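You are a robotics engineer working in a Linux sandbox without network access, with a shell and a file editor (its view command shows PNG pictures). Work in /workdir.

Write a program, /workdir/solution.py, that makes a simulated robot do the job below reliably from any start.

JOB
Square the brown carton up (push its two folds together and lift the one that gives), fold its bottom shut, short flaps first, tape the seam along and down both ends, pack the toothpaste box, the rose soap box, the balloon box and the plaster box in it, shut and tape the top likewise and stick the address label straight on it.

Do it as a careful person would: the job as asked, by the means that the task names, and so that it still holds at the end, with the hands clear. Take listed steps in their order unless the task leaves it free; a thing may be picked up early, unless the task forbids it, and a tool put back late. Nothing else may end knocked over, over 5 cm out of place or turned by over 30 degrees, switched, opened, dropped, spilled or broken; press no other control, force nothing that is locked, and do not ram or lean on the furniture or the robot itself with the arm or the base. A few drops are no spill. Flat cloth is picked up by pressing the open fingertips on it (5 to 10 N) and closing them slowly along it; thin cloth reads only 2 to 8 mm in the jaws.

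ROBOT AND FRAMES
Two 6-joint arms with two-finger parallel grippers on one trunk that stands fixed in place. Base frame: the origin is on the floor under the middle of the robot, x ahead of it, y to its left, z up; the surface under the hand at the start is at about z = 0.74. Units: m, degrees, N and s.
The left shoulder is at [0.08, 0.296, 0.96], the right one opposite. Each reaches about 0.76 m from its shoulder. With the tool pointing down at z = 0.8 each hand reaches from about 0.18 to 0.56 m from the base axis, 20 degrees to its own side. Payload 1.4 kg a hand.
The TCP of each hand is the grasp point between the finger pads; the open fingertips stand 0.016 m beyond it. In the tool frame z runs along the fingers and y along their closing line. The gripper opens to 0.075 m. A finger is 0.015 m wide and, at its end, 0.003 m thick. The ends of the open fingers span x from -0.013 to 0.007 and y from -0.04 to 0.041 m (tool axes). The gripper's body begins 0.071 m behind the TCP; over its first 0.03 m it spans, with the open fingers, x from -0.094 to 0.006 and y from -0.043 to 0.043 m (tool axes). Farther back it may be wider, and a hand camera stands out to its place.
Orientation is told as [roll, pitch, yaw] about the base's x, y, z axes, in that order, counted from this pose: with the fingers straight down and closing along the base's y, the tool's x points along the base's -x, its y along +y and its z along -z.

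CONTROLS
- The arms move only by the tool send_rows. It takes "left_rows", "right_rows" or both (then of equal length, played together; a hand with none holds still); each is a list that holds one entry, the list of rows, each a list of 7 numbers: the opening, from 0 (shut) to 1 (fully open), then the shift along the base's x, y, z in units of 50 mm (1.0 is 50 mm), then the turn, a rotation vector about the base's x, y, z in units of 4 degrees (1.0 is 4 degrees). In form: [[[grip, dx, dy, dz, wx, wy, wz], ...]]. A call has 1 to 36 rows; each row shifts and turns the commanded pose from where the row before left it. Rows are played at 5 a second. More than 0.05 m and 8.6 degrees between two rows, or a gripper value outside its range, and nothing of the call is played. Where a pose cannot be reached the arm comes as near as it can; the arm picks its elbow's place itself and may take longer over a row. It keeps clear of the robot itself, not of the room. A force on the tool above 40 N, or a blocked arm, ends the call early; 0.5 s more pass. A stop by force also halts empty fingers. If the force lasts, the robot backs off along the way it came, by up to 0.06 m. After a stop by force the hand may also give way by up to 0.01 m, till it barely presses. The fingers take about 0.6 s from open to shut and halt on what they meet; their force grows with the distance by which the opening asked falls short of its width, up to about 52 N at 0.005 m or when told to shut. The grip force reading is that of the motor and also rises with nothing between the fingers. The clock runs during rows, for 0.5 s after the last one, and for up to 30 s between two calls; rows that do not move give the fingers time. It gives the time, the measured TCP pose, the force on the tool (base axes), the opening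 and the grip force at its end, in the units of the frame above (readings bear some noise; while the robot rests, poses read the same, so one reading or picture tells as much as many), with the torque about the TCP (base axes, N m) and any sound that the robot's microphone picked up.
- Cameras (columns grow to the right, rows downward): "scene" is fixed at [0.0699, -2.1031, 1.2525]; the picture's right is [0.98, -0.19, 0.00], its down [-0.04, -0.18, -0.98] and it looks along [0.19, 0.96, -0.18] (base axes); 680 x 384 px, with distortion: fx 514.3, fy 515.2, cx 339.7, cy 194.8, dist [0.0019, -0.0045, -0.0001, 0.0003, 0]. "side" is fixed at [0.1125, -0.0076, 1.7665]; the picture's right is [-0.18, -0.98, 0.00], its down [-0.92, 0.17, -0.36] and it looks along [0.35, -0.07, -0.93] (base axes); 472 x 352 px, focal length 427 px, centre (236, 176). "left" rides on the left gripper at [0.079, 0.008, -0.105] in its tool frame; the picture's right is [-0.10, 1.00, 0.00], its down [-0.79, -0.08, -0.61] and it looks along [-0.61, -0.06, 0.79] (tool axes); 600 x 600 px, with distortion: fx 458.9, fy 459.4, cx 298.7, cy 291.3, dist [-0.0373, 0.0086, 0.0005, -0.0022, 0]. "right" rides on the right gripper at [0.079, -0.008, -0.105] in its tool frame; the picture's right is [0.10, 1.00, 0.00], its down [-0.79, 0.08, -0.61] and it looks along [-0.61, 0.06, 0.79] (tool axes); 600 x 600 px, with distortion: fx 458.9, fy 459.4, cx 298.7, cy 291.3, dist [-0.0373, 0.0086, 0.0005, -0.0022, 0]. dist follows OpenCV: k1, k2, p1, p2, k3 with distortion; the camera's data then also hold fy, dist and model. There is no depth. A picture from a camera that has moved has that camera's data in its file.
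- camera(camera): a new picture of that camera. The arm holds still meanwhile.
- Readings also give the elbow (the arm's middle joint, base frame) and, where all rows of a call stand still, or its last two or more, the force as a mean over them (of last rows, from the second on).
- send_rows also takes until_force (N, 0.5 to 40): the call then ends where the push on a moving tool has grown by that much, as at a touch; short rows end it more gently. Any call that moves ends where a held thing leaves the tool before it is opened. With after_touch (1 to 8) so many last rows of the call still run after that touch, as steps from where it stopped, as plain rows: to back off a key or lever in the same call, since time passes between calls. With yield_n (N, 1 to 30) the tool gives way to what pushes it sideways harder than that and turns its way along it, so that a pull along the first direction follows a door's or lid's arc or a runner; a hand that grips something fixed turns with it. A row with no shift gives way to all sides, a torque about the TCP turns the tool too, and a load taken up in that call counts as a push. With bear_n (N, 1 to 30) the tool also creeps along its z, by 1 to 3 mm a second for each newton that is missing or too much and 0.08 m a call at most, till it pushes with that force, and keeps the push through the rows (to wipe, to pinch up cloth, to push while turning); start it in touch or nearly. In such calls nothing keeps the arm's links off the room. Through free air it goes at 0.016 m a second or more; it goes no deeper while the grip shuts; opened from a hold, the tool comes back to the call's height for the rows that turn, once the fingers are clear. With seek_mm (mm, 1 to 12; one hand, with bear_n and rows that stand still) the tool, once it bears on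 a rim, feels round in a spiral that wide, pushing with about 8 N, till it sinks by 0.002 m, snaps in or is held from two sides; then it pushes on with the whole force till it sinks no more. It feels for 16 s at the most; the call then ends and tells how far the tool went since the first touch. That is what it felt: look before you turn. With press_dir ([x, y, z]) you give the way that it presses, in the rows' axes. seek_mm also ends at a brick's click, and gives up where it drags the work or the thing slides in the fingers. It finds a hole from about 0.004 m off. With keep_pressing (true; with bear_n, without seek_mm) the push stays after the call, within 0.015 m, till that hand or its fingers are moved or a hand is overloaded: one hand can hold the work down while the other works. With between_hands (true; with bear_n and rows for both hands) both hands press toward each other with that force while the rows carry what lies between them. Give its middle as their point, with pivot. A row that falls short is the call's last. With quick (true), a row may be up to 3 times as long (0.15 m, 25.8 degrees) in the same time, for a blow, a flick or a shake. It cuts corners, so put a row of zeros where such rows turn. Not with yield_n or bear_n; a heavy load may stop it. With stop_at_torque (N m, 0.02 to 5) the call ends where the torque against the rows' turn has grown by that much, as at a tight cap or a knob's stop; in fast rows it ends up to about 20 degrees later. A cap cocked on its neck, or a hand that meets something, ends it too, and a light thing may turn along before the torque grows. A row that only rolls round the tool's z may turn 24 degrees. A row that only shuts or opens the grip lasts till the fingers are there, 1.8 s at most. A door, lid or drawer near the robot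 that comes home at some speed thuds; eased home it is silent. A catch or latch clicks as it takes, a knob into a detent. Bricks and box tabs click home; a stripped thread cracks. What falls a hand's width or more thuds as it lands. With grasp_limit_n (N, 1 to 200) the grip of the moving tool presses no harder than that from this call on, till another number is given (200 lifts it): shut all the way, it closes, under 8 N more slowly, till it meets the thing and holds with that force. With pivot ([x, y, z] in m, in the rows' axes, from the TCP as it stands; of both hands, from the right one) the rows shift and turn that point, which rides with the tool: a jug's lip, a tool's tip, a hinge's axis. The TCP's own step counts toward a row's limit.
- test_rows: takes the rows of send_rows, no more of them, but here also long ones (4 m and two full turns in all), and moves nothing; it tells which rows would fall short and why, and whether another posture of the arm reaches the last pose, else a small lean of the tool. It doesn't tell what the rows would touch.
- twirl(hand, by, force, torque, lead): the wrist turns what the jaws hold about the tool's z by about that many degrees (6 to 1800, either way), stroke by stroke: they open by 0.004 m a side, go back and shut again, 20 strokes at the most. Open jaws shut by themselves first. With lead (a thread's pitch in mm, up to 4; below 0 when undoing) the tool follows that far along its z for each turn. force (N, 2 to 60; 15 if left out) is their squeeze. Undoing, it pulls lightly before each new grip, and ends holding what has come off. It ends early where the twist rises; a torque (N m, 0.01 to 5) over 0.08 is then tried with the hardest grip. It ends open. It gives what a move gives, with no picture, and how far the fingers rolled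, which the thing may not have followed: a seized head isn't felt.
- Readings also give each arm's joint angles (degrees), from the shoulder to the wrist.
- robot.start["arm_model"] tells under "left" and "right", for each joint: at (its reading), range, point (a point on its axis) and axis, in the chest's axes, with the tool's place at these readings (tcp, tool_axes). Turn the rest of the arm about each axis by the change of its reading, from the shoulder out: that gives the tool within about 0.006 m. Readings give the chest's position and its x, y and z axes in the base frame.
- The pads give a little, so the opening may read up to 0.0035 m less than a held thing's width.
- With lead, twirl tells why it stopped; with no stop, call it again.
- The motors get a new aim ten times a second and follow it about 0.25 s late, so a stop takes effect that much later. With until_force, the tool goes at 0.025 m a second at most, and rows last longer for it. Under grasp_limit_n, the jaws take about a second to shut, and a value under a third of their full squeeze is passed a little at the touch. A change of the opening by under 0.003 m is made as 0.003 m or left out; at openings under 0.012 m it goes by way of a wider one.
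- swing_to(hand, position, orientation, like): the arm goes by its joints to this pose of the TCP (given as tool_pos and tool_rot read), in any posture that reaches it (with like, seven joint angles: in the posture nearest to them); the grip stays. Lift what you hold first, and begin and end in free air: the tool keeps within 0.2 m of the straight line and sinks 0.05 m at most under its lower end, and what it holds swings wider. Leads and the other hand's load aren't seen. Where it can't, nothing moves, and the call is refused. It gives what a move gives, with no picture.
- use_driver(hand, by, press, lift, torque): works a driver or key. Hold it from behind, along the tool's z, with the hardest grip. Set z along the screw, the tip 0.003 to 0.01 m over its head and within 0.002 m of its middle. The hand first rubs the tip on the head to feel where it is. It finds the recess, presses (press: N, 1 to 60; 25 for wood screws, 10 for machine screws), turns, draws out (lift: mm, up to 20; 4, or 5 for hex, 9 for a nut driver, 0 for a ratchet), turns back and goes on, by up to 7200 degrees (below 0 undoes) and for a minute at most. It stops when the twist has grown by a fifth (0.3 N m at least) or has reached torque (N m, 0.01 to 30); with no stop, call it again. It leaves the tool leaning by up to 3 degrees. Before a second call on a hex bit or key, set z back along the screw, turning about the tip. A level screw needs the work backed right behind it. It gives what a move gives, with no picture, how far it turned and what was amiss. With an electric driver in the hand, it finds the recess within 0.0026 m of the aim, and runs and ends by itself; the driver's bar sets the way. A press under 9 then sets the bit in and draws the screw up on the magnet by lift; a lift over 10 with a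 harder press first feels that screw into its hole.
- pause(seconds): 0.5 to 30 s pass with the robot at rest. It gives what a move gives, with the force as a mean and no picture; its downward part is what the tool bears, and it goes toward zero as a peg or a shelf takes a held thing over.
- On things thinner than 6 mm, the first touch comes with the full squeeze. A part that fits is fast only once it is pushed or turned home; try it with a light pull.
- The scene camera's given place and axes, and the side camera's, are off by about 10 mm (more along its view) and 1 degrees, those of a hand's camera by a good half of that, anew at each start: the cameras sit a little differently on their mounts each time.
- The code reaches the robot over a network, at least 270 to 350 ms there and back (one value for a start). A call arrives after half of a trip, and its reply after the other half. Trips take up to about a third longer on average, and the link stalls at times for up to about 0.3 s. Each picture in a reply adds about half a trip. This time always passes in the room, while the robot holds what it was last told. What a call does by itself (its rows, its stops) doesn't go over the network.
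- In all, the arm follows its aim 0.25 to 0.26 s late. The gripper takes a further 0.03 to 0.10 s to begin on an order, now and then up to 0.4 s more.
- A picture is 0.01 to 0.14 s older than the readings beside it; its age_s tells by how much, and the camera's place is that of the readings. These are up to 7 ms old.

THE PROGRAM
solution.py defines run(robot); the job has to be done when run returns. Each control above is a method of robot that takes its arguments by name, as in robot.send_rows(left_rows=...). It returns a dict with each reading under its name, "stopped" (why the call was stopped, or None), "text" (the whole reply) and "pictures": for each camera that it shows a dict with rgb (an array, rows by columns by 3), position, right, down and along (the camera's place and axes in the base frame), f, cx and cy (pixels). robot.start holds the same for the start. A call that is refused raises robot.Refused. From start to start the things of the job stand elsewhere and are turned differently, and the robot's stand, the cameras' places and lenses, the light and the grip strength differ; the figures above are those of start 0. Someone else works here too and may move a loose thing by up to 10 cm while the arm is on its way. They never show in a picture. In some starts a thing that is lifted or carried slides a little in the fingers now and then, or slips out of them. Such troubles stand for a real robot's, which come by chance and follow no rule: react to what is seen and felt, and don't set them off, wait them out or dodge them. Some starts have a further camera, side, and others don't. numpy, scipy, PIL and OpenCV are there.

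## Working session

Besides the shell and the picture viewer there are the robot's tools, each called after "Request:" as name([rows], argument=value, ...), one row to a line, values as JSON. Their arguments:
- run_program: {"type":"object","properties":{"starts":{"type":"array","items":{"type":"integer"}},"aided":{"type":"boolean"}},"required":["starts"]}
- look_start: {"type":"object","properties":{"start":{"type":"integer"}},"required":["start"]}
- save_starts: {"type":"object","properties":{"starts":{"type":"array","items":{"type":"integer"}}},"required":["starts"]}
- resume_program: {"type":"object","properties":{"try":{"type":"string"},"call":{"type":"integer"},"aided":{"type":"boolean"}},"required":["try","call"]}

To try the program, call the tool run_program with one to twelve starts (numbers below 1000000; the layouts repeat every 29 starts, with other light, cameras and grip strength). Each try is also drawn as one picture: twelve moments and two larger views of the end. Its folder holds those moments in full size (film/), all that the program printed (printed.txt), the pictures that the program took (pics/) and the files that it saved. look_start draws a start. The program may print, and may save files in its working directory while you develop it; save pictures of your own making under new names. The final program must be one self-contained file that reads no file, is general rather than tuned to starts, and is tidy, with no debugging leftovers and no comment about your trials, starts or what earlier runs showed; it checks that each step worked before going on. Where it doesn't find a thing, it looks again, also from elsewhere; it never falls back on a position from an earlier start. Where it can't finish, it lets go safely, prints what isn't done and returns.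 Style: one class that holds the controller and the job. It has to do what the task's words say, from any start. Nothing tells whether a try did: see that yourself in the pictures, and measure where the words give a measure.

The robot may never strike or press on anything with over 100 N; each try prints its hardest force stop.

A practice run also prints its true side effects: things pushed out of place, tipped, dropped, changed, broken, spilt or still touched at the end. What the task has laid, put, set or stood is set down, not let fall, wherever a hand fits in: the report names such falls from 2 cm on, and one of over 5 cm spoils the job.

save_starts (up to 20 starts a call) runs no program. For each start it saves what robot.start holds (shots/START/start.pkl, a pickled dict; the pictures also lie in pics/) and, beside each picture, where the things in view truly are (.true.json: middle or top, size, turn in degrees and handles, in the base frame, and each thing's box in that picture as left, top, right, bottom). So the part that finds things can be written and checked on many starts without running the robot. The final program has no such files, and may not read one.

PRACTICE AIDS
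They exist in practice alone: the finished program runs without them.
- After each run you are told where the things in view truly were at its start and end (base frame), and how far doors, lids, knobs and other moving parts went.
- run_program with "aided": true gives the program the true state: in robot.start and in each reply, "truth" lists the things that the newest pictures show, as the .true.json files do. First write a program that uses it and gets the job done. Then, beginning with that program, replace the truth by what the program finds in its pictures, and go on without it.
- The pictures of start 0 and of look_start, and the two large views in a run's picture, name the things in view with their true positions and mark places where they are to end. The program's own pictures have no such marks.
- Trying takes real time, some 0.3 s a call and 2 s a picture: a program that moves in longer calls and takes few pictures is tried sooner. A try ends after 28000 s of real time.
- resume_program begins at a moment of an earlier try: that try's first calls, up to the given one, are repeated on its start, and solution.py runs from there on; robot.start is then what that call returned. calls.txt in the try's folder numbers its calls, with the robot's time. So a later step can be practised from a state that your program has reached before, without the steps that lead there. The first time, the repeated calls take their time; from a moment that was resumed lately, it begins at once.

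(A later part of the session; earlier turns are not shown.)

```bash
cd /workdir && cat src/p5.py && cat src/p8.py
```

```text
    # ---------------------------------------------------------------- squaring the carton up

    def see_carton(self):
        return self.find('carton', 'right', 'left', least=2)

    def drag(self, goal, grips, press, opening):
        """Slides the carton to a place with both hands pressing on it; grips(h) are a hand's possible poses on it."""
        start, blocks = self.places['carton'], self.obstacles('carton')
        way = [blend(start, goal, k) for k in (0, 0.5, 1)]
        hands = {h: max(grips(h), key=lambda H: min(0.012, self.ease(h, [T @ H for T in way], blocks, opening))) for h in HANDS}
        at = lambda h, T, push=press: self.pushing(h, np.eye(4), T @ hands[h], -push * Z)
        self.bring(**{h: (raised(at(h, start, 0), 0.08), opening) for h in HANDS})
        self.confirm('carton', *HANDS)
        self.move(**{h: raised(at(h, start, 0), 0.03) for h in HANDS}, speed=0.015)
        for h in HANDS if self.carton.lying else ():
            self.feel(h, raised(at(h, start, 0), -0.01), 4)
            hands[h] = raised(hands[h], self.tool(h)[2, 3] - (start @ hands[h])[2, 3])
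        self.move(**{h: at(h, start) for h in HANDS}, speed=0.008)
        ends, leads = {h: apply(goal @ inverse(start), self.fingertip(h)) for h in HANDS}, {h: np.zeros(3) for h in HANDS}
        for _ in range(6):
            self.move(**{h: pose(leads[h]) @ at(h, goal) for h in HANDS}, speed=0.01, spin=3)
            lags = {h: (ends[h] - self.fingertip(h)) * (1, 1, 0) for h in HANDS}
            leads = {h: np.clip(leads[h] + lags[h], -0.03, 0.03) for h in HANDS}
            self.note('drag', lags)
            if max(map(length, lags.values())) < 0.003:
                break
        self.move(**{h: [at(h, goal), at(h, goal, 0), raised(at(h, goal, 0), 0.08)] for h in HANDS}, speed=0.012)
        self.places['carton'] = goal

    def slide_flat(self):
        """Slides the flat carton to its place by the flaps that point to the robot."""
        def grips(h):
            return [pose((-0.075, HANDS[h] * y, 0.008)) @ turn(Z, yaw) @ turn(X, -HANDS[h] * roll) @ turn(Y, -pitch) @ DOWN @ pose(-TIP * Z)
                    for y, yaw, roll, pitch in grid((0.12, 0.08), (0, -25, 25), (0, 15, -15), (0, 15, 30))]
        for _ in range(4):
            if close_to(self.see_carton(), self.squaring, 0.018, 5):
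                return
            self.drag(self.squaring, grips, 6, 0)
        raise RuntimeError('the flat carton does not slide')

    @staticmethod
    def at_fold(h, angle, slid=0.0, lift=0.0):
        """A shut hand at its fold when the short walls have risen by an angle; the frame is under the lower long wall."""
        if h == 'left':
            y, z, roll = 0.123 - (lift - 0.003) * cos(angle) / sin(angle) * (lift > 0), lift, -np.interp(angle, (72, 85, 108), (20, 32, 48))
        else:
            lean, depth = np.interp(angle, (0, 85, 108), (12, 18, 42)), np.interp(angle, (0, 45, 108, 150), (0.008, 0.015, 0.015, 0.004))
            y = -0.123 - 0.17 * cos(angle) - 0.0035 * sin(angle) - depth * sin(lean)
            z, roll = 0.002 + 0.17 * sin(angle) - depth * cos(lean), 14 - lean
        return pose((-0.01, y - slid, z)) @ turn(X, roll) @ turn(Y, -15) @ DOWN @ pose(-TIP * Z)

    @staticmethod
    def slide_for(O):
        """How far the carton is to slide to the right while it opens, to come within easy reach of the right hand."""
        return max(0.01, O[1, 3] + 0.145)

    def squaring_hands(self, T):
        O = T @ pose(0.085 * Y)
        return {'left': [pose(0.012 * Y) @ O @ self.at_fold('left', 2), O @ self.at_fold('left', 108, self.slide_for(O), 0.03)],
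                'right': [pose(-0.012 * Y) @ O @ self.at_fold('right', 2), O @ self.at_fold('right', 141, self.slide_for(O))]}

    def open_tube(self, strength):
        """Pushes the folds together, lifts the right one and holds it far past square for a while, since the card springs back."""
        O, begin = self.places['carton'] @ pose(0.085 * sin(self.carton.shear) * Y), max(2.0, 90 - self.carton.shear)
        slide, floor = self.slide_for(O), {'left': 0.0, 'right': 0.002}

        def at(h, angle, push=0.0, down=0.0, slid=0.0, lift=0.0, off=0.0):
            T = pose((0, HANDS[h] * off, floor[h])) @ self.at_fold(h, angle, slid * slide, lift)
            return self.pushing(h, O, T, (0, -HANDS[h] * push, -down))

        def rise(*angles):
            pushes = np.interp(angles, (11, 16, 22, 30, 45, 72), (strength, 0.8 * strength, 14, 10, 6, 3))
            self.move([at('left', begin, push, 3 + push / 5) for push in pushes],
                      [at('right', a, push, 0.4 * push * sin(a)) for a, push in zip(angles, pushes)], speed=0.008, spin=3)
        self.bring(**{h: (raised(at(h, begin, off=0.015), 0.06), 0) for h in HANDS})
        self.confirm('carton', *HANDS)
        self.move(**{h: raised(at(h, begin, off=0.015), 0.015) for h in HANDS})
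        for h in HANDS if begin < 8 else ['left']:
            self.feel(h, raised(at(h, begin, off=0.015), -0.014), 5)
            floor[h] += self.fingertip(h)[2] - TABLE
        self.move([at('left', begin, 0, 4, off=0.005), at('left', begin, 8, 8)],
                  [at('right', begin, off=0.005), at('right', begin, 8 * cos(begin))], speed=0.008)
        self.note('at', 'closed in')
        rise(begin)
        self.note('at', 'squeezed')
        rise(*[a for a in (6, 11, 16, 22, 30, 40) if a > begin] or [begin])
        self.note('at', 'rise', 'right wall')
        if begin < 40 and length(self.fingertip('left') - self.fingertip('right')) > 0.404:
            self.move(right=[at('right', a, 4) for a in (20, 6, begin)], speed=0.01)
            self.move(**{h: [at(h, begin, off=0.015), raised(at(h, begin, off=0.015), 0.06)] for h in HANDS})
            return
        rise(50, 60, 72)
        self.move(left=at('left', 72, 2, lift=0.03), speed=0.005)
        stages = ((75, 0.35), (85, 0.7), (95, 0.93), (108, 1))
        self.move([at('left', a, 2, 0, slid, 0.03) for a, slid in stages], [at('right', a, 2, 1, slid) for a, slid in stages],
                  speed=0.008, spin=3)
        away = lambda y, z, push=0: self.pushing('left', O, pose((0, y, z)) @ self.at_fold('left', 108, slide, 0.03), -push * Z)
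        self.move(left=[away(0.055, 0.04), away(0.13, 0.13)])
        self.move(right=[at('right', a, 0, 2, 1) for a in (120, 132, 141)], speed=0.008, spin=3)
        self.move(left=[away(0.12, 0.15), away(0.04, 0.145)])
        self.move(left=[away(0.04, 0.1), away(0.04, 0.096, 5)], speed=0.008)
        self.wait(4)
        self.note('at', 'over', 'right wall')
        self.move(left=[away(0.04, 0.15), away(0.13, 0.17)], speed=0.02)
        self.move(right=[at('right', a, slid=1) for a in (120, 100, 80, 65)], speed=0.01)
        self.move(right=raised(at('right', 65, slid=1, off=0.02), 0.06))
        self.places['carton'], self.carton.shear = O @ pose(-slide * Y), 0.0

    def square_up(self):
        for strength in (26, 30, 33):
            if self.carton.shear > 80:
                self.slide_flat()
            self.open_tube(strength)
            self.see_carton()
            if self.carton.shear < 5:
                return
        raise RuntimeError('the carton does not open')

    def stand_up(self):
        """Takes the lying carton by its upper flap and tips it on end, drawing its far edge along the table."""
        start = self.see_carton()
        if not self.carton.lying:
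            return
        shear, edge, blocks = self.carton.shear, start @ pose(0.135 * X), self.obstacles('carton')

        def way(goal, y):
            poses = []
            for angle in (-1, 0, 5, 10, 20, 30, 40, 50, 60, 70, 80, 90):
                E, pitch = blend(edge, goal @ pose(-0.088 * X), np.clip((angle - 5) / 45, 0, 1)), max(24, angle + 8)
                hinge = apply(turn(Y, max(angle, 0)), (-0.186, y - 0.085 * sin(shear), 0.004 + 0.17 * cos(shear)))
                along = cos(pitch) * X - sin(pitch) * Z
                tip = hinge - (0.06 * along if angle > 0 else (0.06 - 0.042 * angle) * X)
                poses.append(E @ tip_at(tip, cos(60) * along - sin(60) * Y, y=cross(along, Y)))
            return poses
        goals = [self.bench @ pose((x, y, 0)) for x, y in grid((0, -0.02, -0.04), (0, 0.03)) if self.bench[0, 3] + x > self.table.near + 0.095]
        goal, y = max(itertools.product(goals, (0.03, 0.05)), key=lambda option: min(0.008, self.ease('left', way(*option), blocks, 0.6))
                      - 0.03 * length(option[0][:3, 3] - self.bench[:3, 3]))
        poses = way(goal, y)
        self.bring(left=(poses[0], 0.6))
        self.confirm('carton', 'left')
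        self.move(poses[1], speed=0.015)
        if not self.grip('left', 0.0035, 15):
            raise RuntimeError('the flap of the lying carton was missed')
        self.move(poses[2:], speed=0.015, spin=5)
        self.note('at', 'stood', 'flap', 'inside')
        self.set_jaws('left', 0.4)
        self.move(raised(poses[-1] @ pose(-0.05 * Z), 0.025))
        self.places['carton'], self.carton.lying = goal, False

    def flap(self, k, angle, radius, off=0.0):
        """For an upper flap, in the carton's frame: a point at a radius, `off` its outer face; its direction; that face's normal."""
        out, (half, high) = level(90 * k), ((0.0865, 0.051), (0.1215, 0.047))[k % 2]
        along, normal = cos(angle) * Z - sin(angle) * out, cos(angle) * out + sin(angle) * Z
        return half * out + high * Z + radius * along + off * normal, along, normal

    def shift(self, goal, distance=0.012, angle=3, seen=False):
        """Draws the standing carton to a place, unless it stands there."""
        def on_top(h):
            return [self.carton_frame(np.eye(4)) @ self.astride(HANDS[h] * y, 0, lean, HANDS[h] * (90 + swing))
                    for y, lean, swing in grid((0.07, 0.09), (35, 42, 28), (0, 15, 30))]
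        for tries in range(4):
            start = self.see_carton() if tries or not seen else self.places['carton']
            if close_to(start, goal, distance * (1 + tries / 4), angle * (1 + tries / 4)):
                return
            if self.carton.upper[2] > 30:
                self.drag(goal, on_top, 9, 0.93)
            else:
                self.draw_by_flap(goal)
        raise RuntimeError('the carton cannot be put in its place')

    def draw_by_flap(self, goal):
        way = [self.carton_frame(blend(self.places['carton'], goal, k)) for k in (0, 0.33, 0.67, 1)]
        (tip, along, _), blocks = self.flap(2, self.carton.upper[2], 0.05), self.obstacles('carton')
        options = [(h, tip_at(tip + (0.085 * sin(self.carton.shear) + 0.02 * HANDS[h]) * Y,
                              -cos(lean) * along - HANDS[h] * sin(lean) * Y, x=HANDS[h] * Y))
                   for h in ('right', 'left') for lean in (30, 40, 20, 50)]
        h, H = max(options, key=lambda option: min(0.008, self.ease(option[0], [K @ option[1] for K in way], blocks, 0.7)))
        self.bring(**{h: (way[0] @ H @ pose(-0.06 * Z), 0.7)})
        self.confirm('carton', h)
        self.go(h, way[0] @ H, speed=0.015)
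        if self.grip(h, 0.0035, 15):
            self.go(h, [K @ H for K in way[1:]], speed=0.012, spin=3)
            self.places['carton'] = goal
        self.set_jaws(h, 0.6)
        self.go(h, self.aim[h] @ pose(-0.06 * Z))

    # ---------------------------------------------------------------- the label

    def label_spot(self):
        return self.carton_frame() @ pose((-0.038, 0, TOP))

    def laying(self, droop, z=0.0):
        """The frame of the fingers' nip on the label when this droops by an angle to where its free end belongs."""
        return self.label_spot() @ pose((0, 0.104 * cos(droop) - 0.057, 0.104 * sin(droop) + z)) @ turn(Z, -90)

    def dab(self, y, z, push=0, x=0.0):
        """The right hand's aim over a point of the label's place."""
        return self.pushing('right', self.label_spot(), tip_at((x, y, z), sin(25) * Y - cos(25) * Z, x=-Y), -push * Z)

    def peel_label(self):
        """The left hand nips the end of the label that overhangs the feeder, and the right one sees that it has come off."""
        self.shift(self.finishing, 0.02, 10)
        self.find('label', 'left', 'right')
        blocks, nip = self.obstacles('label'), lambda back: self.places['label'] @ pose((-0.047 - back, 0, FEEDER_TOP))
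        frames = np.array([nip(0), nip(0.04), self.laying(42), self.laying(6, 0.006)])
        H = max((turn(Y, tilt) @ turn(Z, swing) @ tip_at((0, 0, 0), X, x=side * Y)
                 for swing, tilt, side in grid((0, 15, -15, 30, -30), (30, 35, 25, 40), (1, -1))),
                key=lambda H: min(0.006, self.ease('left', frames @ H, blocks, 0.3)))
        self.bring(left=(raised(nip(0.05) @ H, 0.04), 0.35))
        self.confirm('label', 'left')
        self.move([nip(0.04) @ H, nip(0.015) @ H], speed=0.01)
        self.move(pose(0.7 * step(self.tool('left'), nip(0.015) @ H)[0]) @ nip(0) @ H, speed=0.006)
        self.set_jaws('left', 0, grasp_limit_n=15)
        self.move(raised(nip(0) @ H, 0.06), speed=0.008)
        self.move(raised(nip(0) @ H, 0.14), speed=0.015)
        self.held['left'] = label = SimpleNamespace(name='label', pose=inverse(H) @ turn(Y, 42) @ pose(0.047 * X), grip=H, width=-1, weight=0,
                                                    balls=balls_at(spots([block(np.eye(4), LABEL)], 0.03), 0.015), origin=None)
        self.bring(left=(self.laying(42, 0.05) @ H, 0))
        points, views = spots([block(self.tool('left') @ label.pose, LABEL)], 0.015, 0.7), []
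        for _ in range(3):
            views.append(self.look('right', points, views))
            if evidence(views[-1], 'white', points[None]).mean() > 0.3:
                return
        self.held['left'] = None
        raise RuntimeError('the label is not in the fingers')

    def lay_label(self):
        """The left hand lays the label beside the seam, and lets go when the right one holds its free end down."""
        if not self.held['left']:
            return
        H, along = self.held['left'].grip, self.label_spot()[:3, 1]
        self.travel('left', self.laying(42, 0.05) @ H)
        self.travel('right', self.dab(-0.14, 0.1), 0)
        self.move([self.laying(droop) @ H for droop in (42, 30, 20, 10, 6)], speed=0.008)
        self.move(right=self.dab(-0.045, 0.03))
        self.move(right=[self.dab(-0.045, 0), self.dab(-0.045, 0, 5)], speed=0.008)
        self.set_jaws('left', 0.16)
        self.held['left'] = None
        self.move(pose(0.04 * along) @ self.laying(6, 0.005) @ H, speed=0.006)
        self.move(pose(0.07 * along) @ self.laying(6, 0.06) @ H)
        self.move(right=[self.dab(-0.045, 0), self.dab(-0.045, 0.03)], speed=0.01)

    def press_label(self):
        """The right hand dabs the label down and sees how it lies."""
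        self.retire('left')
        self.travel('right', self.dab(0, 0.03), 0)
        self.move(right=[self.dab(y, z, push, x) for x, y in ((0, 0), (0.02, 0.042), (-0.02, 0.042))
                         for z, push in ((0.015, 0), (0, 0), (0, 6), (0, 0), (0.015, 0))] + [self.dab(0.042, 0.08)], speed=0.01)
        label = lambda x: np.array([block(self.label_spot() @ pose((*x[:2], 0)) @ turn(Z, 90 + x[2]), LABEL)])
        view = self.look('right', spots(label((0, 0, 0)), 0.03), slope=(60, 90))
        x, _, agreeing = fit([view], lambda x: (view.camera[None], [('white', label(x))]), (0.02, 0.02, 10), (40, 20, 10, 5, 3))
        self.note('stuck', x, agreeing)
        if agreeing < 20 or abs(x[2]) > 10:
            raise RuntimeError('the label does not lie straight on the carton')

    # ---------------------------------------------------------------- the job

    def back_off(self, h):
        """Takes a hand a little away from whatever it touches, as far as the other arm leaves room."""
        now, others = self.tool(h), self.bulk(self.other(h))
        room = lambda T: gap(self.bulk(h, self.reachable(h, T)), others)
        ways = [raised(now @ pose(-back * Z), up) for back, up in ((0.02, 0.05), (0, 0.035), (0.03, 0), (0, 0))]
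        self.go(h, [now, next(T for T in ways if room(T) >= min(0.035, room(now) - 0.001))], speed=0.015)
        self.rebase(h)

    def recover(self):
        """Backs both hands off, sets down what they still hold and looks for what has fallen."""
        self.wait(1)
        for h, held in self.held.items():
            if held and not self.holds(h):
                T = self.tool(h) @ held.pose
                self.places[held.name], self.held[h] = on_table(*T[:2, 3], bearing(T[:, 0])), None
                self.fallen.add(held.name)
        for h in HANDS:
            if not self.held[h] and self.width(h) > 0.001:
                self.set_jaws(h, min(1.0, self.width(h) / JAW + 0.2))
            self.succeeds(f'back the {h} hand off', lambda: self.back_off(h))
        self.retire(*(h for h in HANDS if not self.held[h]))
        for h, held in self.held.items():
            if held and held.origin is not None:
                self.put(h, held.origin)
                self.retire(h)
        for name in list(self.fallen):
            self.succeeds(f'find the {name}', lambda: self.find(name, *HANDS))

    def succeeds(self, what, action):
        try:
            action()
        except (RuntimeError, self.robot.Refused) as trouble:
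            print(f'Trying to {what}: {trouble}.')
            return False
        return True

    def attempt(self, what, action):
        """Whether an action succeeds in a few tries."""
        for _ in range(4):
            if self.succeeds(what, action):
                return True
            for _ in range(3):
                if self.succeeds('get the hands clear', self.recover):
                    break
        return False

    def steps(self):
        return [('find the things', self.survey), ('make room', self.make_room),
                ('square the carton up', self.square_up), ('stand it on end', self.stand_up),
                ('fold the bottom shut', self.fold_flaps), ('tape the bottom', self.tape_seam),
                ('turn the carton over', self.turn_over),
                *((f'pack the {name}', lambda name=name: self.pack(name)) for name in BOXES),
                ('fold the top shut', self.fold_flaps), ('tape the top', self.tape_seam),
                ('peel the label off', self.peel_label), ('lay it on the carton', self.lay_label), ('press it down', self.press_label),
                ('put the tape gun back', lambda: self.carry_gun(self.gun_home)), ('take the hands away', lambda: self.retire(*HANDS))]

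    def work(self):
        steps = self.steps()
        while steps and self.attempt(*steps[0]):
            steps.pop(0)
        print('Not done: ' + ', '.join(what for what, _ in steps) + '.' if steps else 'The job is done.')
```

```bash
cd /workdir && cat src/dev.py src/run.py mk.sh rs.py dev/f1.py dev/f2.py; cat tmp/ed.py
```

```text
import re, pickle, time, traceback, sys
RESUME=''
np.set_printoptions(suppress=True,linewidth=170,precision=1)
def mm(v): return np.round(np.array(v)*1000).astype(int)
TN={'carton':'brown carton right wall','label':'address label','tape gun':'blue tape gun'}
class Tap:
    Refused=None
    def __init__(s,robot): s.r=robot; s.start=robot.start; s.Refused=robot.Refused; s.n=0; s.truth={}; s.fresh=[]; s.note(robot.start,'start',{})
    def note(s,rep,name,kw):
        if rep.get('truth') is not None and rep.get('pictures'):
            for t in rep['truth']: s.truth[t['name']]=t
            s.fresh=[t['name'] for t in rep['truth']]
        r=dict(rep); r['pictures']={k:{a:b for a,b in p.items() if a!='rgb'} for k,p in (rep.get('pictures') or {}).items()}
        with open('replies.pkl','ab') as f: pickle.dump((s.n,name,kw,r),f)
    def __getattr__(s,name):
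        def call(**kw):
            rep=getattr(s.r,name)(**kw); s.n+=1; s.note(rep,name,kw)
            if name=='send_rows':
                if rep['stopped'] and 'as much as was asked' not in rep['stopped']: print(f"   STOP #{s.n}",rep['stopped'][:120])
                for l in rep['text'].split('\n'):
                    if l and not re.match(r"(heard|stops so|clock|left_|right_|chest|left joints|right joints|stopped)",l): print(f"   >> #{s.n}",l[:160])
            return rep
        return call
class Dev(Packer):
    verbose=False
    def __init__(s,robot):
        super().__init__(robot if 'plain' in vars(type(robot)) else Tap(robot)); s.stage=0
        if RESUME and robot.start['clock']>1:
            st,n,truth=pickle.loads(bytes.fromhex(RESUME)); s.__dict__.update(st); s.robot.n=n; s.robot.truth=truth
    def save(s):
        with open('state.pkl','ab') as f: pickle.dump(({k:v for k,v in s.__dict__.items() if k not in ('robot','reading','views')},s.robot.n,s.robot.truth),f)
    def play(s,paths,**kw):
        for h,P in paths.items():
            m,T=min(((s.margin(h,T),T) for T,_ in P),key=lambda a:a[0])
            if m<-4: print(f"   !! #{s.robot.n} reach {h} {m:.0f}",mm(T[:3,3]),np.round(s.joints(h,T)).astype(int))
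        ok=super().play(paths,**kw); s.save(); return ok
    def true_place(s,name):
        T=s.robot.truth
        if name=='carton':
            for pair,k in ((('left wall','right wall'),90),(('front top flap','back top flap'),0),(('front bottom flap','back bottom flap'),0)):
                P=[T['brown carton '+w] for w in pair if 'brown carton '+w in s.robot.fresh]
                if len(P)==2 and (k or abs(P[0]['now']-P[1]['now'])<2):
                    a,b=[np.array(t['centre']) for t in P]; return on_table(*((a+b)/2)[:2],wrap(bearing(a-b)-k,180))
            return None
        t=T.get(TN.get(name,name))
        if t and t['name'] in s.robot.fresh: return on_table(*t['centre'][:2],t['yaw']+90*(name=='label'))
    def err(s,name,T=None):
        T=s.places[name] if T is None else T; P=s.true_place(name)
        return '?' if P is None else f"{mm(T[:2,3]-P[:2,3])}{wrap(bearing(T[:,0])-bearing(P[:,0]),180):.1f}"
    def gun_true(s):
        if 'blue tape gun' not in s.robot.fresh: return None
        P=s.tool('right')@s.held['right'].pose; t=s.robot.truth['blue tape gun']; v=np.array(t['handles'][0])-t['centre']
        def res(w):
            R=Rotation.from_rotvec(w).as_matrix()@P[:3,:3]; x=R[:,0]
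            return np.r_[(R@[-.0934,-.0175,0]-v)/.0006,(np.degrees(np.arccos(R[2,2]))-t.get('tilt',0))/.3,wrap(bearing(x)-t['yaw'])/(.3/max(np.hypot(*x[:2]),.02)),w*3]
        w=least_squares(res,np.zeros(3)).x; return pose(t['centre'],Rotation.from_rotvec(w).as_matrix()@P[:3,:3])@pose(-.029*Z)
    def true_roller(s):
        if not s.robot.truth: return ''
        s.peek(); G=s.gun_true(); P=s.true_place('carton'); P=s.lastP=getattr(s,'lastP',None) if P is None else P
        if G is None or P is None: return '?'
        return f"{mm(apply(inverse(s.carton_frame(P)),apply(G,ROLLER))-TOP*Z)} C{s.err('carton')}"
    def note(s,name,*a):
        if not s.verbose: return
        n=f'#{s.robot.n}'
        if name=='calibration': print('  cal',a[1],[s.offsets[h] for h in HANDS])
        elif name=='roll': print('  ',n,'roll',mm(a[0][:2]),'miss',mm(a[1]),np.round(s.force('right')).astype(int),*re.findall('heard: (.*)',s.reading['text']),'true',s.true_roller())
        elif name=='gauge': print('  ',n,'gauge',mm(a[0][:3]),a[0][3:],'sd',a[1][:3]*1000,a[1][3:],a[2])
        elif name=='confirm': print('  ',n,'confirm',a[0],'%.2f'%a[1],a[2],mm(a[3][0][:2]),'%.1f'%a[3][1][2])
        elif name=='resync': print('  ',n,'resync',a[0],mm(a[1][0]),a[1][1])
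        elif name=='drag': print('  ',n,'drag',*[mm(v[:2]) for v in a[0].values()])
        elif name=='cross': print('  ',n,'cross',a[0][0],np.array(a[0][1])*(1000,1,1,1),mm(a[1]))
        elif name=='tape': print('  ',n,'tape',a[0],np.round(a[1]*100).astype(int))
        elif name=='stuck': print('  ',n,'label',mm(a[0][:2]),a[0][2],a[1])
        elif name=='at': print('  ',n,a[0],s.at('left'),s.at('right'),(s.peek(),s.brief(*a[1:]))[1] if s.robot.truth and a[1:] else '')
        elif s.stage: print('  ',n,name,mm(a[0][:2,3]),'%.0f'%bearing(a[0][:,0]),'err',s.err(name,a[0]),'sd %.1f %.1f n %d ev %.2f'%(a[1][:2].max()*1000,a[1][2],a[2],a[3])) if name not in BOXES else 0
    def see_carton(s):
        T=super().see_carton()
        if s.verbose: print('     form %.0f'%s.carton.shear,np.round(s.carton.upper).astype(int),s.brief('flap','right wall') if s.robot.truth else '')
        return T
    def recover(s):
        e=sys.last_trouble
        if e: print('    ','<'.join(f'{f.name}:{f.lineno}' for f in traceback.extract_tb(e.__traceback__)[:0:-1][:5]),f'#{s.robot.n}')
        s.peek('side','scene'); super().recover()
    def drive(s,last=99,tries=True):
        out=sys.stdout; sys.stdout=open('log.txt','w',buffering=1); s.verbose=True; steps=s.steps(); end='done'
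        def guarded(act):
            try: act()
            except Exception as e:
                sys.last_trouble=e
                if not tries: raise ValueError(str(e))
                raise
        try:
            while s.stage<min(len(steps),last+1):
                what,act=steps[s.stage]; s.save(); print(f"== {s.stage} {what} #{s.robot.n} t{s.reading['clock']:.0f}")
                if not s.attempt(what,lambda: guarded(act)): end='gave up: '+what; break
                if s.stage==0: print('  ',mm(list(vars(s.table).values())),*[n[:4] for n in s.places])
                s.stage+=1
            s.save()
        except Exception: end=f'crash in {what} #{s.robot.n}'; traceback.print_exc(file=sys.stdout); s.peek('side','scene')
        print(end); sys.stdout=out; print(end)
    def brief(s,*keys):
        o=[]
        for n in sorted(s.robot.fresh):
            t=s.robot.truth[n]
            if any(k in n for k in keys):
                m=''.join(w[0] for w in n.split()[2:]) if 'carton' in n else n.split()[-2]
                o.append(f"{m}:{t['now']:.0f}" if 'now' in t else f"{m or 'C'}:{mm(t.get('centre',t.get('top')))}y{t.get('yaw'):.0f}t{t.get('tilt')}")
        return ' '.join(o)
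    def peek(s,*cs):
        for c in cs or ('side',):
            if c in s.robot.start['pictures'] or s.robot.start['clock']>1: s.robot.camera(camera=c)
    def at(s,h): return f"{h[0]} tip{mm(s.fingertip(h))} F{np.round(s.force(h)).astype(int)} w{s.width(h)*1000:.0f}"


def run(robot):
    Packer(robot).work()
#!/bin/bash
# ./mk.sh dev/eN.py ... : program parts + dev layer + experiment;  ./mk.sh final : the finished program
cd /workdir
if [ "$1" = final ]; then cat src/p[0-9]*.py src/run.py > solution.py; else cat src/p[0-9]*.py src/dev.py "$@" > solution.py; fi
python3 -m py_compile solution.py
#!/usr/bin/env python3
# ./rs.py TRY CALL : after mk.sh, embeds the Dev state of that moment in solution.py
import sys,pickle
tr,call=sys.argv[1],int(sys.argv[2]); best=None
with open(f'/workdir/runs/{tr}/state.pkl','rb') as f:
    try:
        while True:
            st=pickle.load(f)
            if st[1]<=call: best=st
    except EOFError: pass
best=(best[0],call,best[2]); best[0].pop('stage',None) if len(sys.argv)>3 else None
if len(sys.argv)>3: best[0]['stage']=int(sys.argv[3])
s=open('/workdir/solution.py').read().replace("RESUME=''","RESUME='%s'"%pickle.dumps(best).hex()); open('/workdir/solution.py','w').write(s); print('stage',best[0]['stage'])
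def run(robot): Dev(robot).drive()
def run(robot): Dev(robot).drive(tries=False)
def sub(f,*pairs):
    s=open('/workdir/'+f).read()
    for a,b in zip(pairs[::2],pairs[1::2]):
        assert s.count(a)==1,(f,a,s.count(a)); s=s.replace(a,b)
    open('/workdir/'+f,'w').write(s)
def between(f,a,b,new):
    s=open('/workdir/'+f).read(); i=s.index(a); j=s.index(b,i) if b else len(s); open('/workdir/'+f,'w').write(s[:i]+new+s[j:])
```

```bash
cd /workdir && sed -n '/== 10/,$p' runs/092_start27/log.txt | cut -c1-170 | head -50; sed -n '/== 11/,$p' runs/092_start22/log.txt | cut -c1-170 | head -30
```

```text
== 10 pack the plaster box #407 t996
   #411 carton [420 -28] -0 err [-9 -4]-0.0 sd 0.3 0.1 n 455 ev 1.00
     form 1 [-2  1  1  0] btf:0 ftf:-0 lbf:90 ltf:1 rbf:90 rtf:0 rw:90
   #419 gauge [-4  1  5] [ 0.3 -0.7  0.4] sd [0.4 0.3 1. ] [0.9 0.8 0.4] 36
   #420 resync right [-7 -4 -1] [-1.6  1.8 -0. ]
   #422 carton [418 -28] 0 err [-11  -4]0.0 sd 1.2 0.5 n 51 ev 1.00
   #422 confirm carton 1.00 50.94245416537154 [-2  0] 0.0
   #423 resync right [-6 -6  3] [-1.3  1.4 -0.1]
   >> #424 right hand out of reach, approached as far as the arm can: row 1 (row 1: joint 4 at its end (1 is at the shoulder); short by 0.006 m and 2.0 degrees)
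Trying to pack the plaster box: an arm cannot get there.
     play:539<play:1911<move:559<go:562<travel:649 #424
   !! #429 reach right -22 [ 402   -3 1039] [ 39  54   4 106  74 -49]
   >> #430 right hand out of reach, approached as far as the arm can: row 2 (row 2: joint 4 at its end (1 is at the shoulder); short by 0.008 m and 0.0 degrees)
Trying to back the right hand off: an arm cannot get there.
   #432 resync right [14 11  0] [-3.2 -2.4  0.6]
   #442 carton [418 -30] 0 err [-11  -6]0.2 sd 0.4 0.2 n 298 ev 1.00
     form 0 [-2  2  1 -1] bbf:90 btf:0 fbf:90 ftf:-0 ltf:1 rbf:90 rtf:0 rw:90
   #450 gauge [-2  1  4] [ 0.4 -0.8  0.8] sd [0.4 0.3 1. ] [0.9 0.9 0.4] 35
   #451 resync right [-14 -11  -1] [-2.6  2.9  0.1]
   >> #452 right hand out of reach, approached as far as the arm can: row 1 (row 1: joint 4 at its end (1 is at the shoulder); short by 0.008 m and 2.0 degrees)
Trying to pack the plaster box: an arm cannot get there.
     play:539<play:1911<move:559<go:562<travel:649 #452
   !! #457 reach right -22 [ 407    2 1042] [ 39  54   4 105  73 -50]
   >> #458 right hand out of reach, approached as far as the arm can: row 2 (row 2: joint 4 at its end (1 is at the shoulder); short by 0.009 m and 0.0 degrees)
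Trying to back the right hand off: an arm cannot get there.
   #460 resync right [13  8 -2] [-3.2 -2.2  0.7]
   #470 carton [418 -31] -0 err [-11  -7]-0.5 sd 0.3 0.1 n 348 ev 1.00
     form 1 [-3 -1  2  1] bbf:90 btf:0 ftf:-0 lbf:90 ltf:1 rbf:90 rtf:0 rw:90
   #478 gauge [-1  0  4] [ 0.3 -0.3  0.4] sd [0.5 0.3 1.1] [1.  0.8 0.5] 26
   #479 resync right [-7 -7 -1] [-1.7  2.2 -0.5]
   #481 carton [418 -31] -0 err [-11  -7]-0.4 sd 1.2 0.5 n 49 ev 1.00
   #481 confirm carton 1.00 48.945021042196494 [0 0] 0.0
   #482 resync right [-7 -4  3] [-1.3  1.3  0.2]
   >> #483 right hand out of reach, approached as far as the arm can: row 1 (row 1: joint 4 at its end (1 is at the shoulder); short by 0.008 m and 2.0 degrees)
Trying to pack the plaster box: an arm cannot get there.
     play:539<play:1911<move:559<go:562<travel:649 #483
   !! #488 reach right -22 [ 404   -1 1034] [ 39  55   4 106  73 -49]
   >> #489 right hand out of reach, approached as far as the arm can: row 2 (row 2: joint 4 at its end (1 is at the shoulder); short by 0.007 m and 0.0 degrees)
Trying to back the right hand off: an arm cannot get there.
   #491 resync right [17 12  0] [-3.5 -2.5  0.7]
   #501 carton [418 -30] -0 err [-11  -6]-0.4 sd 0.3 0.1 n 373 ev 0.99
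     form -0 [-2  1  1 -1] bbf:90 btf:0 ftf:-0 lbf:90 ltf:1 rbf:90 rtf:0 rw:90
   #509 gauge [-1  1  3] [ 0.2 -0.2  0.6] sd [0.5 0.3 1.1] [1.1 0.9 0.6] 23
   #510 resync right [-13 -11  -1] [-2.8  2.8 -0. ]
   >> #511 right hand out of reach, approached as far as the arm can: row 1 (row 1: joint 4 at its end (1 is at the shoulder); short by 0.008 m and 2.0 degrees)
Trying to pack the plaster box: an arm cannot get there.
     play:539<play:1911<move:559<go:562<travel:649 #511
   !! #516 reach right -22 [ 405    2 1037] [ 39  55   4 105  73 -49]
   >> #517 right hand out of reach, approached as far as the arm can: row 2 (row 2: joint 4 at its end (1 is at the shoulder); short by 0.008 m and 0.0 degrees)
Trying to back the right hand off: an arm cannot get there.
== 11 fold the top shut #430 t1032
   #434 carton [402 -29] 0 err [ 3 -7]-1.1 sd 0.2 0.1 n 433 ev 1.00
     form -1 [-1  1  6  1] btf:5 ftf:-0 lbf:90 ltf:1 rbf:90 rtf:1 rw:89
   #437 carton [401 -29] 1 err [ 2 -7]-2.0 sd 2.9 0.2 n 72 ev 1.00
   #437 confirm carton 1.00 0.0 [-1  0] 0.4
   #446 carton [ 453 -108] -1 err [ 2 -8]-0.8 sd 0.3 0.1 n 400 ev 1.00
     form -1 [-1  1  5  2] bbf:90 btf:5 ftf:-0 lbf:90 ltf:1 rtf:1 rw:89
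   #450 carton [ 451 -109] -1 err [ 0 -9]-0.4 sd 1.2 0.1 n 154 ev 1.00
   #450 confirm carton 0.99 154.0 [-2 -1] 0.4
   STOP #451 stopped in row 15 (left hand): the force on the tool passed its limit at 42 N (the readings are from after the stop); th
Trying to fold the top shut: stopped in row 15 (left hand): the force on the tool passed its limit at 42 N (the readings are from after the stop); the commanded pose is n
     play:539<play:1911<move:559<fold_three:1433<fold_flaps:1458 #451
   #462 carton [ 467 -102] -0 err [ 1 -6]-0.5 sd 0.2 0.1 n 439 ev 1.00
     form -1 [-2  2  6  2] bbf:90 btf:5 ftf:-0 lbf:90 ltf:2 rtf:2 rw:89
   #465 carton [ 466 -105] -0 err [ 0 -9]-1.7 sd 4.2 0.2 n 56 ev 1.00
   #465 confirm carton 1.00 0.0 [-1 -3] -0.2
   #474 carton [ 460 -107] -1 err [ 0 -9]-1.2 sd 0.5 0.1 n 358 ev 1.00
     form -1 [-2  1  6  2] bbf:90 btf:4 ftf:-0 lbf:90 ltf:2 rtf:2 rw:89
   #478 carton [ 460 -108] -1 err [-1 -9]-0.8 sd 0.9 0.1 n 174 ev 1.00
   #478 confirm carton 0.99 173.68540009446954 [-1 -1] 0.4
   STOP #479 stopped in row 15 (right hand): the force on the tool passed its limit at 42 N (the readings are from after the stop); t
Trying to fold the top shut: stopped in row 15 (right hand): the force on the tool passed its limit at 42 N (the readings are from after the stop); the commanded pose is 
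     play:539<play:1911<move:559<fold_three:1433<fold_flaps:1458 #479
   #490 carton [ 476 -102] 2 err [ 1 -8]-0.9 sd 0.3 0.1 n 439 ev 1.00
     form -1 [-2  2  5  1] btf:4 ftf:-0 lbf:90 ltf:2 rtf:2 rw:89
   #493 carton [ 476 -105] 2 err [  0 -11]-2.6 sd 3.6 0.2 n 58 ev 1.00
   #493 confirm carton 0.97 0.0 [ 0 -3] 0.1
   #502 carton [ 467 -108] -2 err [ 2 -7]-0.4 sd 0.3 0.1 n 364 ev 1.00
     form -1 [-1  3  3  2] btf:2 ftf:-0 lbf:90 ltf:2 rbf:90 rtf:2 rw:89
   #506 carton [ 463 -110] -2 err [-1 -9]-0.8 sd 1.0 0.1 n 143 ev 1.00
```

```bash
cd /workdir && cat src/p7.py; sed -n '/JOINT_RANGE/,+2p' src/p0.py
```

```text
    # ---------------------------------------------------------------- turning over and packing

    @staticmethod
    def at_ends(T, height, angle, tilt=0, off=0.0):
        """The hands on the short walls of the carton, over T and turned over by an angle: the left is the crank, the right the pivot."""
        K = raised(T, height) @ turn(X, tilt) @ turn(Y, angle)
        crank, pivot = K @ tip_at((0, 0.1235 + off, -0.018), -Y, x=X) @ turn(Z, -10), apply(K, (0, -0.1235 - off, -0.018))
        return {'left': turn(T[:3, 0], 7 - tilt, apply(crank, TIP * Z) + 0.03 * Z) @ crank,
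                'right': tip_at(pivot, T[:3, :3] @ (cos(10) * level(50) - sin(10) * Z), x=-T[:3, 0])}

    def landing_hands(self, T):
        return {h: [self.at_ends(T, height, 180, off=off)[h] for height, off in ((0.0525, 0), (0.0525, 0.02), (0.2, 0.05))] for h in HANDS}

    def turn_over(self):
        """Lifts the carton between both hands, turns it about its long axis and sets it down on its taped bottom."""
        start = self.see_carton()
        way = [(start, 0.136, 0, 0), (start, 0.156, 0, 0)]
        way += [(blend(start, self.landing, a / 180), np.interp(a, (0, 30, 90, 150, 180), (0.175, 0.2, 0.195, 0.16, 0.12)), a, 7)
                for a in range(0, 181, 15)]
        way += [(self.landing, 0.0775, 180, 0), (self.landing, 0.0525, 180, 0)]

        def goals(stages, push=0, off=0.0):
            return {h: [(self.pushing(h, np.eye(4), self.at_ends(*stage, off)[h], push * (Z / 30 - HANDS[h] * stage[0][:3, 1])), 0.9 * (h == 'left'))
                        for stage in stages] for h in HANDS}
        self.bring(**{h: goal for h, (goal,) in goals([(start, 0.2, 0, 0)], off=0.04).items()})
        self.confirm('carton', *HANDS)
        self.move(**goals(way[:1], off=0.025))
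        self.move(**goals(way[:1]), speed=0.006)
        self.move(**goals(way[:1], 15), speed=0.006)
        self.note('at', 'squeeze', 'inside')
        if abs((self.fingertip('left') - self.fingertip('right')) @ start[:3, 1] - 0.247) > 0.015:
            raise RuntimeError('the carton is not between the hands')
        self.move(**goals(way[1:3], 15), speed=0.01, spin=5)
        self.move(**goals(way[3:-2], 15), speed=0.015, spin=6)
        self.move(**goals(way[-2:-1], 15), speed=0.01)
        self.move(**goals(way[-1:], 15), speed=0.004)
        self.note('at', 'down', 'inside')
        self.places['carton'], self.carton.shear = self.landing, self.carton.shear * -1
        self.carton.upper, self.carton.lower = np.zeros(4), np.full(4, 90.0)
        self.move(**goals(way[-1:]), speed=0.008)
        self.move(**goals(way[-1:], off=0.02), speed=0.008)
        self.move(**goals([(self.landing, 0.2, 180, 0)], off=0.05))
        self.see_carton()

    def choose_seat(self, name):
        """Where a box is to lie in the carton's frame: on the first seat on which it rests steadily under the lid."""
        long, wide, high = self.forms[name]
        feet, rated = grid(*np.linspace(-0.45, 0.45, 9) * [[wide], [long]], [0]), []
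        for seat in (SEATS[name], *SPARE_SEATS, *SEATS.values()):
            heights = np.full(len(feet), FLOOR)
            for other, T in self.packed.items():
                beneath = (np.abs(apply(inverse(T), feet + (*seat, 0))[:, :2]) < np.array(self.forms[other][:2]) / 2).all(1)
                heights[beneath & (other != name)] = max(FLOOR, T[2, 3]) + self.forms[other][2]
            borne = feet[heights > heights.max() - 0.006, :2]
            steady = min(*borne.max(0), *-borne.min(0)) > 0.004
            rated.append((steady + 2 * (heights.max() + high < 0.044), (*seat, heights.max())))
        return max(rated, key=lambda entry: entry[0])[1]

    def seating(self, name, seat, h, H):
        """The best way to set a box, held like this, on a seat: how easy it is, and the box's pose."""
        (long, wide, high), K, walls, options = self.forms[name], self.carton_frame(), self.solid('carton'), []
        for way, roll, nod in grid((90, -90), (0, 7, 14), (0, -10, 10, -20, 20)):
            middle = seat + (high + wide * sin(roll) + long * abs(sin(nod))) / 2 * Z
            T = K @ pose(middle) @ turn(Y, -roll * np.sign(seat[0])) @ turn(Z, way) @ turn(Y, nod) @ pose(-high / 2 * Z)
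            if self.margin(h, T @ H, raised(T @ H, 0.12)) > 0:
                ease = self.ease(h, [T @ H, raised(T @ H, 0.04)], walls, (wide + 0.01) / JAW)
                options.append((min(ease, 0.01) - 0.0002 * abs(nod) - 0.0001 * roll, T))
        return max(options, key=lambda option: option[0], default=(-1, None))

    def packing_grip(self, name, seat):
        """How well the best grip suits both a box where it lies and its seat, and that grip."""
        picks = [(self.pick_ease(name, grip), grip) for grip in self.grips(name)]
        rated = [(min(ease + 0.004, self.seating(name, seat, *grip[:2])[0]), grip) for ease, grip in picks if ease > -0.02]
        return max(rated, key=lambda entry: entry[0], default=(-1, picks[0][1]))

    def lay_in(self, name):
        """Sets a box on its seat. One that has fallen into the carton and is hard to get at stays where it is."""
        self.shift(self.packing)
        seat = self.choose_seat(name)
        if self.packing_grip(name, seat)[0] < -0.003:
            if name in self.packed:
                return
            self.stow(name, sorted(self.grips(name)[:60], key=lambda grip: -self.seating(name, seat, *grip[:2])[0])[:6])
        h = self.take(name, lambda: self.packing_grip(name, seat)[1])
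        self.packed.pop(name, None)
        self.gauge(h, self.snap(h), self.parts(name, np.eye(4)))
        for looked_again in (False, True):
            T = self.seating(name, seat, h, inverse(self.held[h].pose))[1]
            if T is None:
                raise RuntimeError(f'the {name} cannot be set into the carton as it is held')
            above = TABLE + 0.205 - T[2, 3]
            self.bring(**{h: (raised(T @ inverse(self.held[h].pose), above), 0)})
            if looked_again or self.still_there([self.snap(h)], 'carton'):
                break
            self.retire(h)
            self.see_carton()
        self.put(h, T, above)
        self.packed[name] = pose(seat) @ turn(Z, 90)

    def pack(self, name):
        if name not in self.packed:
            T = inverse(self.carton_frame()) @ self.places[name]
            if name in self.fallen or (np.abs(T[:2, 3]) < (0.085, 0.12)).all():
                self.packed[name] = T
            if name not in self.fallen:
                self.lay_in(name)
        self.places.pop(name, None)
        self.fallen.discard(name)
        inside, views = np.array([block(self.carton_frame(), (0.16, 0.23, 0.09))]), []
        for h in 2 * list(HANDS):
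            views.append(self.look(h, spots(inside, 0.04, 0.7), views, (70, 90)))
            if (views[-1].masks[BOXES[name][0]] & covered(views[-1], inside)).sum() > 300:
                return
        self.places[name] = on_table(*(self.carton_frame() @ self.packed.pop(name))[:2, 3], 0)
        self.fallen.add(name)
        raise RuntimeError(f'the {name} is not in the carton')
JOINT_RANGE = np.array([[-148, 173], [-88, 118], [2, 175], [-88, 88], [2, 178], [-118, 118]], float)
MOTOR_STIFFNESS = np.array([300, 400, 400, 14, 12, 11.0])
LINK_SAG = np.array([0.05, 0.05, 0.13, 0.4, 0.4, 0.4])
```

```bash
cd /workdir && sed -n '/== 4/,/== 5/p' runs/092_start22/log.txt | cut -c1-200 | head -40; grep -h " far l" runs/09[02]_start*/log.txt | cut -c1-150 | head -30
```

```text
== 4 fold the bottom shut #126 t299
   #130 carton [423 -64] -5 err [ 3 -6]-0.6 sd 0.2 0.1 n 457 ev 1.00
     form -0 [-2  0 -1 -2] bbf:-2 fbf:0 ftf:1 lbf:0 ltf:0 rbf:-0 rw:90
   #133 carton [424 -58] -5 err [ 3 -1]-0.4 sd 1.6 0.2 n 121 ev 0.99
   #133 confirm carton 0.98 118.88855241488571 [0 6] 0.1
   #142 carton [ 455 -110] -1 err [ 3 -8]-0.5 sd 0.3 0.1 n 445 ev 1.00
     form 0 [-2 -1 -2 -2] bbf:-1 fbf:-1 lbf:0 ltf:0 rbf:-0 rtf:-0 rw:90
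   #146 carton [ 453 -110] -2 err [ 1 -9]-0.6 sd 1.2 0.1 n 225 ev 1.00
   #146 confirm carton 0.99 225.0 [-2  0] -0.1
   #150 shorts l tip[488 -30 894] F[ 2 -1  2] w0 r tip[ 485 -190  895] F[0 2 4] w0 bbf:-1 fbf:-1 lbf:131 ltf:0 rbf:129 rtf:-0
   #155 bridge l tip[485 -40 913] F[0 0 1] w0 r tip[449 -57 917] F[ 0 -1  3] w0 bbf:-1 btf:1 fbf:-1 lbf:108 ltf:0 rbf:102
   #159 lean l tip[503 -22 958] F[ 3 -1  5] w3 r tip[448 -55 918] F[0 0 2] w0 bbf:45 fbf:-1 ftf:4 lbf:98 ltf:0 rbf:102
   #164 near l tip[477 -22 957] F[2 2 7] w33 r tip[418 -73 922] F[-1  2 19] w0 bbf:46 fbf:90 ftf:8 lbf:90 ltf:0 rbf:90
   #166 far l tip[484 -17 925] F[ 3 -1  9] w57 r tip[409 -74 918] F[-4  1 21] w0 bbf:26 btf:-10 fbf:91 lbf:98 ltf:0 rbf:94
   #173 carton [ 420 -106] 7 err [ 2 -7]-0.7 sd 0.2 0.1 n 417 ev 1.00
   #173 carton [ 422 -106] 7 err [ 3 -7]-0.4 sd 1.1 0.5 n 57 ev 0.68
   #173 carton [ 420 -106] 7 err [ 2 -7]-0.9 sd 0.3 0.2 n 181 ev 0.76
   #173 carton [ 420 -106] 7 err [ 2 -7]-0.7 sd 0.2 0.1 n 345 ev 0.93
   #173 carton [ 420 -106] 7 err [ 2 -7]-0.7 sd 0.2 0.1 n 420 ev 1.00
   #173 carton [ 421 -106] 7 err [ 2 -7]-0.6 sd 0.3 0.1 n 353 ev 0.99
   #173 carton [ 421 -106] 7 err [ 2 -7]-0.7 sd 0.3 0.1 n 308 ev 0.98
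     form 1 [25 87 53 82] bbf:25 btf:-1 fbf:52 lbf:89 ltf:0 rbf:88 rw:88
Trying to fold the bottom shut: the flaps do not shut.
     fold_flaps:1477<guarded:1962<<lambda>:1970 #173
   !! #179 reach right -4 [ 395 -201 1172] [-6  7 66 95 54 98]
   #186 carton [ 419 -107] 6 err [ 1 -8]-1.5 sd 0.3 0.1 n 324 ev 1.00
   #186 carton [ 419 -107] 6 err [ 1 -8]-1.5 sd 0.4 0.2 n 189 ev 0.99
   #186 carton [ 419 -107] 6 err [ 1 -8]-1.4 sd 0.3 0.1 n 308 ev 0.99
   #186 carton [ 419 -107] 6 err [ 1 -8]-1.4 sd 0.3 0.1 n 308 ev 0.99
   #186 carton [ 419 -107] 6 err [ 1 -8]-1.5 sd 0.3 0.1 n 325 ev 1.00
   #186 carton [ 419 -107] 6 err [ 1 -8]-1.5 sd 0.3 0.2 n 240 ev 0.99
   #186 carton [ 419 -107] 6 err [ 1 -8]-1.4 sd 0.3 0.2 n 216 ev 0.96
     form 2 [24 86 52 83] bbf:25 fbf:52 lbf:89 ltf:0 rbf:88 rtf:-0 rw:88
   #190 carton [ 420 -105] 7 err [ 2 -6]-0.7 sd 0.5 0.1 n 250 ev 1.00
   #190 confirm carton 0.99 249.11347587528513 [1 2] 0.8
   #193 near l tip[423 -18 953] F[3 0 4] w30 r tip[384 -83 920] F[-1 -1 23] w0 bbf:69 fbf:90 ftf:2 lbf:90 ltf:0 rbf:90
   #195 far l tip[410 -19 929] F[ 0 -1 14] w56 r tip[384 -82 920] F[-2 -2 22] w0 bbf:90 fbf:90 ftf:2 lbf:90 ltf:0 rbf:90
   #202 carton [ 418 -108] 7 err [ 1 -8]-0.9 sd 0.3 0.1 n 476 ev 1.00
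   #202 carton [ 418 -109] 7 err [ 1 -8]-0.8 sd 0.5 0.2 n 199 ev 0.87
   #202 carton [ 418 -108] 7 err [ 1 -8]-0.8 sd 0.3 0.1 n 278 ev 0.93
   #167 far l tip[466 -15 927] F[ 0  0 14] w56 r tip[422 -70 923] F[ 0  3 19] w0 bbf:88 btf:-4 fbf:90 lbf:90 ltf:0 rbf:90
   #162 far l tip[466 -21 928] F[ 1  1 17] w56 r tip[418 -71 923] F[-1  3 21] w0 bbf:85 fbf:90 ftf:6 lbf:90 ltf:-0 rbf:90
   #446 far l tip[457 -16 844] F[ 1 -1 16] w56 r tip[415 -73 840] F[ 0  2 19] w0 bbf:90 btf:90 fbf:90 ftf:88 lbf:90 ltf:90 rtf:90
   #187 far l tip[461 -23 928] F[ 0  0 16] w56 r tip[417 -74 922] F[ 0  4 18] w0 bbf:85 fbf:90 ftf:6 lbf:90 ltf:-0 rbf:90
   #187 far l tip[457 -21 929] F[ 0  1 15] w56 r tip[416 -70 923] F[ 0  4 18] w0 bbf:87 btf:-5 fbf:90 lbf:90 ltf:-0 rbf:90
   #448 far l tip[457 -14 845] F[-1  0 16] w56 r tip[416 -72 840] F[ 0  2 20] w0 bbf:90 btf:90 fbf:90 ftf:88 lbf:90 ltf:90 rtf:90
   #178 far l tip[464 -20 928] F[ 2  0 15] w56 r tip[418 -67 920] F[-1  3 19] w0 bbf:86 fbf:90 ftf:5 lbf:90 ltf:-0 rbf:90
   #444 far l tip[461 -20 844] F[-1  0 16] w56 r tip[416 -77 840] F[ 2  3 18] w0 bbf:90 btf:90 fbf:90 ftf:88 lbf:90 ltf:90 rtf:90
   #161 far l tip[460 -15 929] F[-1  1 14] w56 r tip[412 -66 921] F[ 0  2 20] w0 bbf:84 fbf:90 ftf:6 lbf:90 ltf:-0 rbf:90
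   #433 far l tip[452 -17 843] F[ 0  0 17] w56 r tip[413 -75 838] F[ 1  1 21] w0 bbf:90 btf:90 fbf:90 ftf:89 lbf:90 ltf:90 rbf:90 rtf:90
   #160 far l tip[458 -17 928] F[ 0 -1 16] w56 r tip[416 -72 923] F[ 0  3 18] w0 bbf:86 btf:-3 fbf:90 lbf:90 ltf:-0 rbf:90
   #432 far l tip[454 -18 842] F[ 0  0 16] w56 r tip[416 -78 839] F[ 2  3 18] w0 bbf:90 btf:90 fbf:90 ftf:89 lbf:90 ltf:90 rtf:90
   #161 far l tip[457 -13 927] F[ 1  0 16] w56 r tip[413 -67 923] F[ 0  5 18] w0 bbf:87 btf:-6 fbf:90 lbf:90 ltf:0 rbf:90
   #432 far l tip[456 -20 843] F[ 1  0 17] w56 r tip[417 -79 839] F[ 3  3 19] w0 bbf:90 btf:90 fbf:90 ftf:89 lbf:90 ltf:90 rtf:90
   #167 far l tip[458 -22 928] F[-1  0 15] w56 r tip[415 -75 920] F[ 0  4 18] w0 bbf:88 fbf:90 ftf:5 lbf:90 ltf:0 rbf:90
   #426 far l tip[455 -19 843] F[ 0  0 17] w56 r tip[419 -72 840] F[-1  2 20] w0 bbf:90 btf:90 fbf:90 ftf:89 lbf:90 ltf:90 rtf:90
   #166 far l tip[484 -17 925] F[ 3 -1  9] w57 r tip[409 -74 918] F[-4  1 21] w0 bbf:26 btf:-10 fbf:91 lbf:98 ltf:0 rbf:94
   #195 far l tip[410 -19 929] F[ 0 -1 14] w56 r tip[384 -82 920] F[-2 -2 22] w0 bbf:90 fbf:90 ftf:2 lbf:90 ltf:0 rbf:90
   #167 far l tip[456 -18 928] F[-1  0 15] w56 r tip[412 -69 923] F[ 0  4 19] w0 bbf:88 btf:-4 fbf:90 lbf:90 ltf:0 rbf:90
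   #425 far l tip[453 -19 843] F[ 1  0 18] w56 r tip[417 -71 840] F[ 0  4 21] w0 bbf:90 btf:90 fbf:90 ftf:90 lbf:90 ltf:90 rtf:90
   #184 far l tip[459 -20 929] F[ 0  0 17] w56 r tip[419 -73 921] F[-1  3 20] w0 bbf:87 btf:-4 fbf:90 lbf:90 ltf:-0 rbf:90
   #442 far l tip[460 -19 844] F[ 0  0 17] w56 r tip[422 -70 841] F[ 0  2 19] w0 bbf:90 btf:90 fbf:90 ftf:89 lbf:90 ltf:90 rtf:90
   #166 far l tip[456 -18 928] F[ 0  0 17] w56 r tip[416 -71 922] F[ 1  4 19] w0 bbf:88 fbf:90 ftf:7 lbf:90 ltf:0 rbf:90
   #429 far l tip[454 -16 843] F[-1  0 17] w56 r tip[420 -70 839] F[ 1  2 19] w0 bbf:90 btf:90 ftf:90 lbf:90 ltf:90 rbf:90 rtf:90
   #193 far l tip[464 -17 929] F[ 1  0 16] w56 r tip[417 -71 922] F[ 0  3 20] w0 bbf:85 btf:-4 fbf:90 lbf:90 ltf:-0 rbf:90
   #168 far l tip[460 -19 928] F[ 0  0 17] w56 r tip[421 -69 922] F[ 0  3 20] w0 bbf:88 btf:-4 fbf:90 lbf:90 ltf:0 rbf:90
   #423 far l tip[455 -12 844] F[ 0  0 17] w56 r tip[419 -64 839] F[ 1  3 20] w0 bbf:90 btf:90 fbf:90 ftf:88 lbf:90 ltf:90 rtf:90
   #179 far l tip[462 -18 929] F[ 0  0 17] w56 r tip[417 -70 924] F[ 0  3 20] w0 bbf:88 btf:-4 fbf:90 lbf:90 ltf:0 rbf:90
   #442 far l tip[456 -20 844] F[ 0  0 16] w56 r tip[419 -74 840] F[ 0  1 20] w0 bbf:90 btf:90 fbf:90 ftf:90 lbf:90 ltf:90 rtf:90
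```

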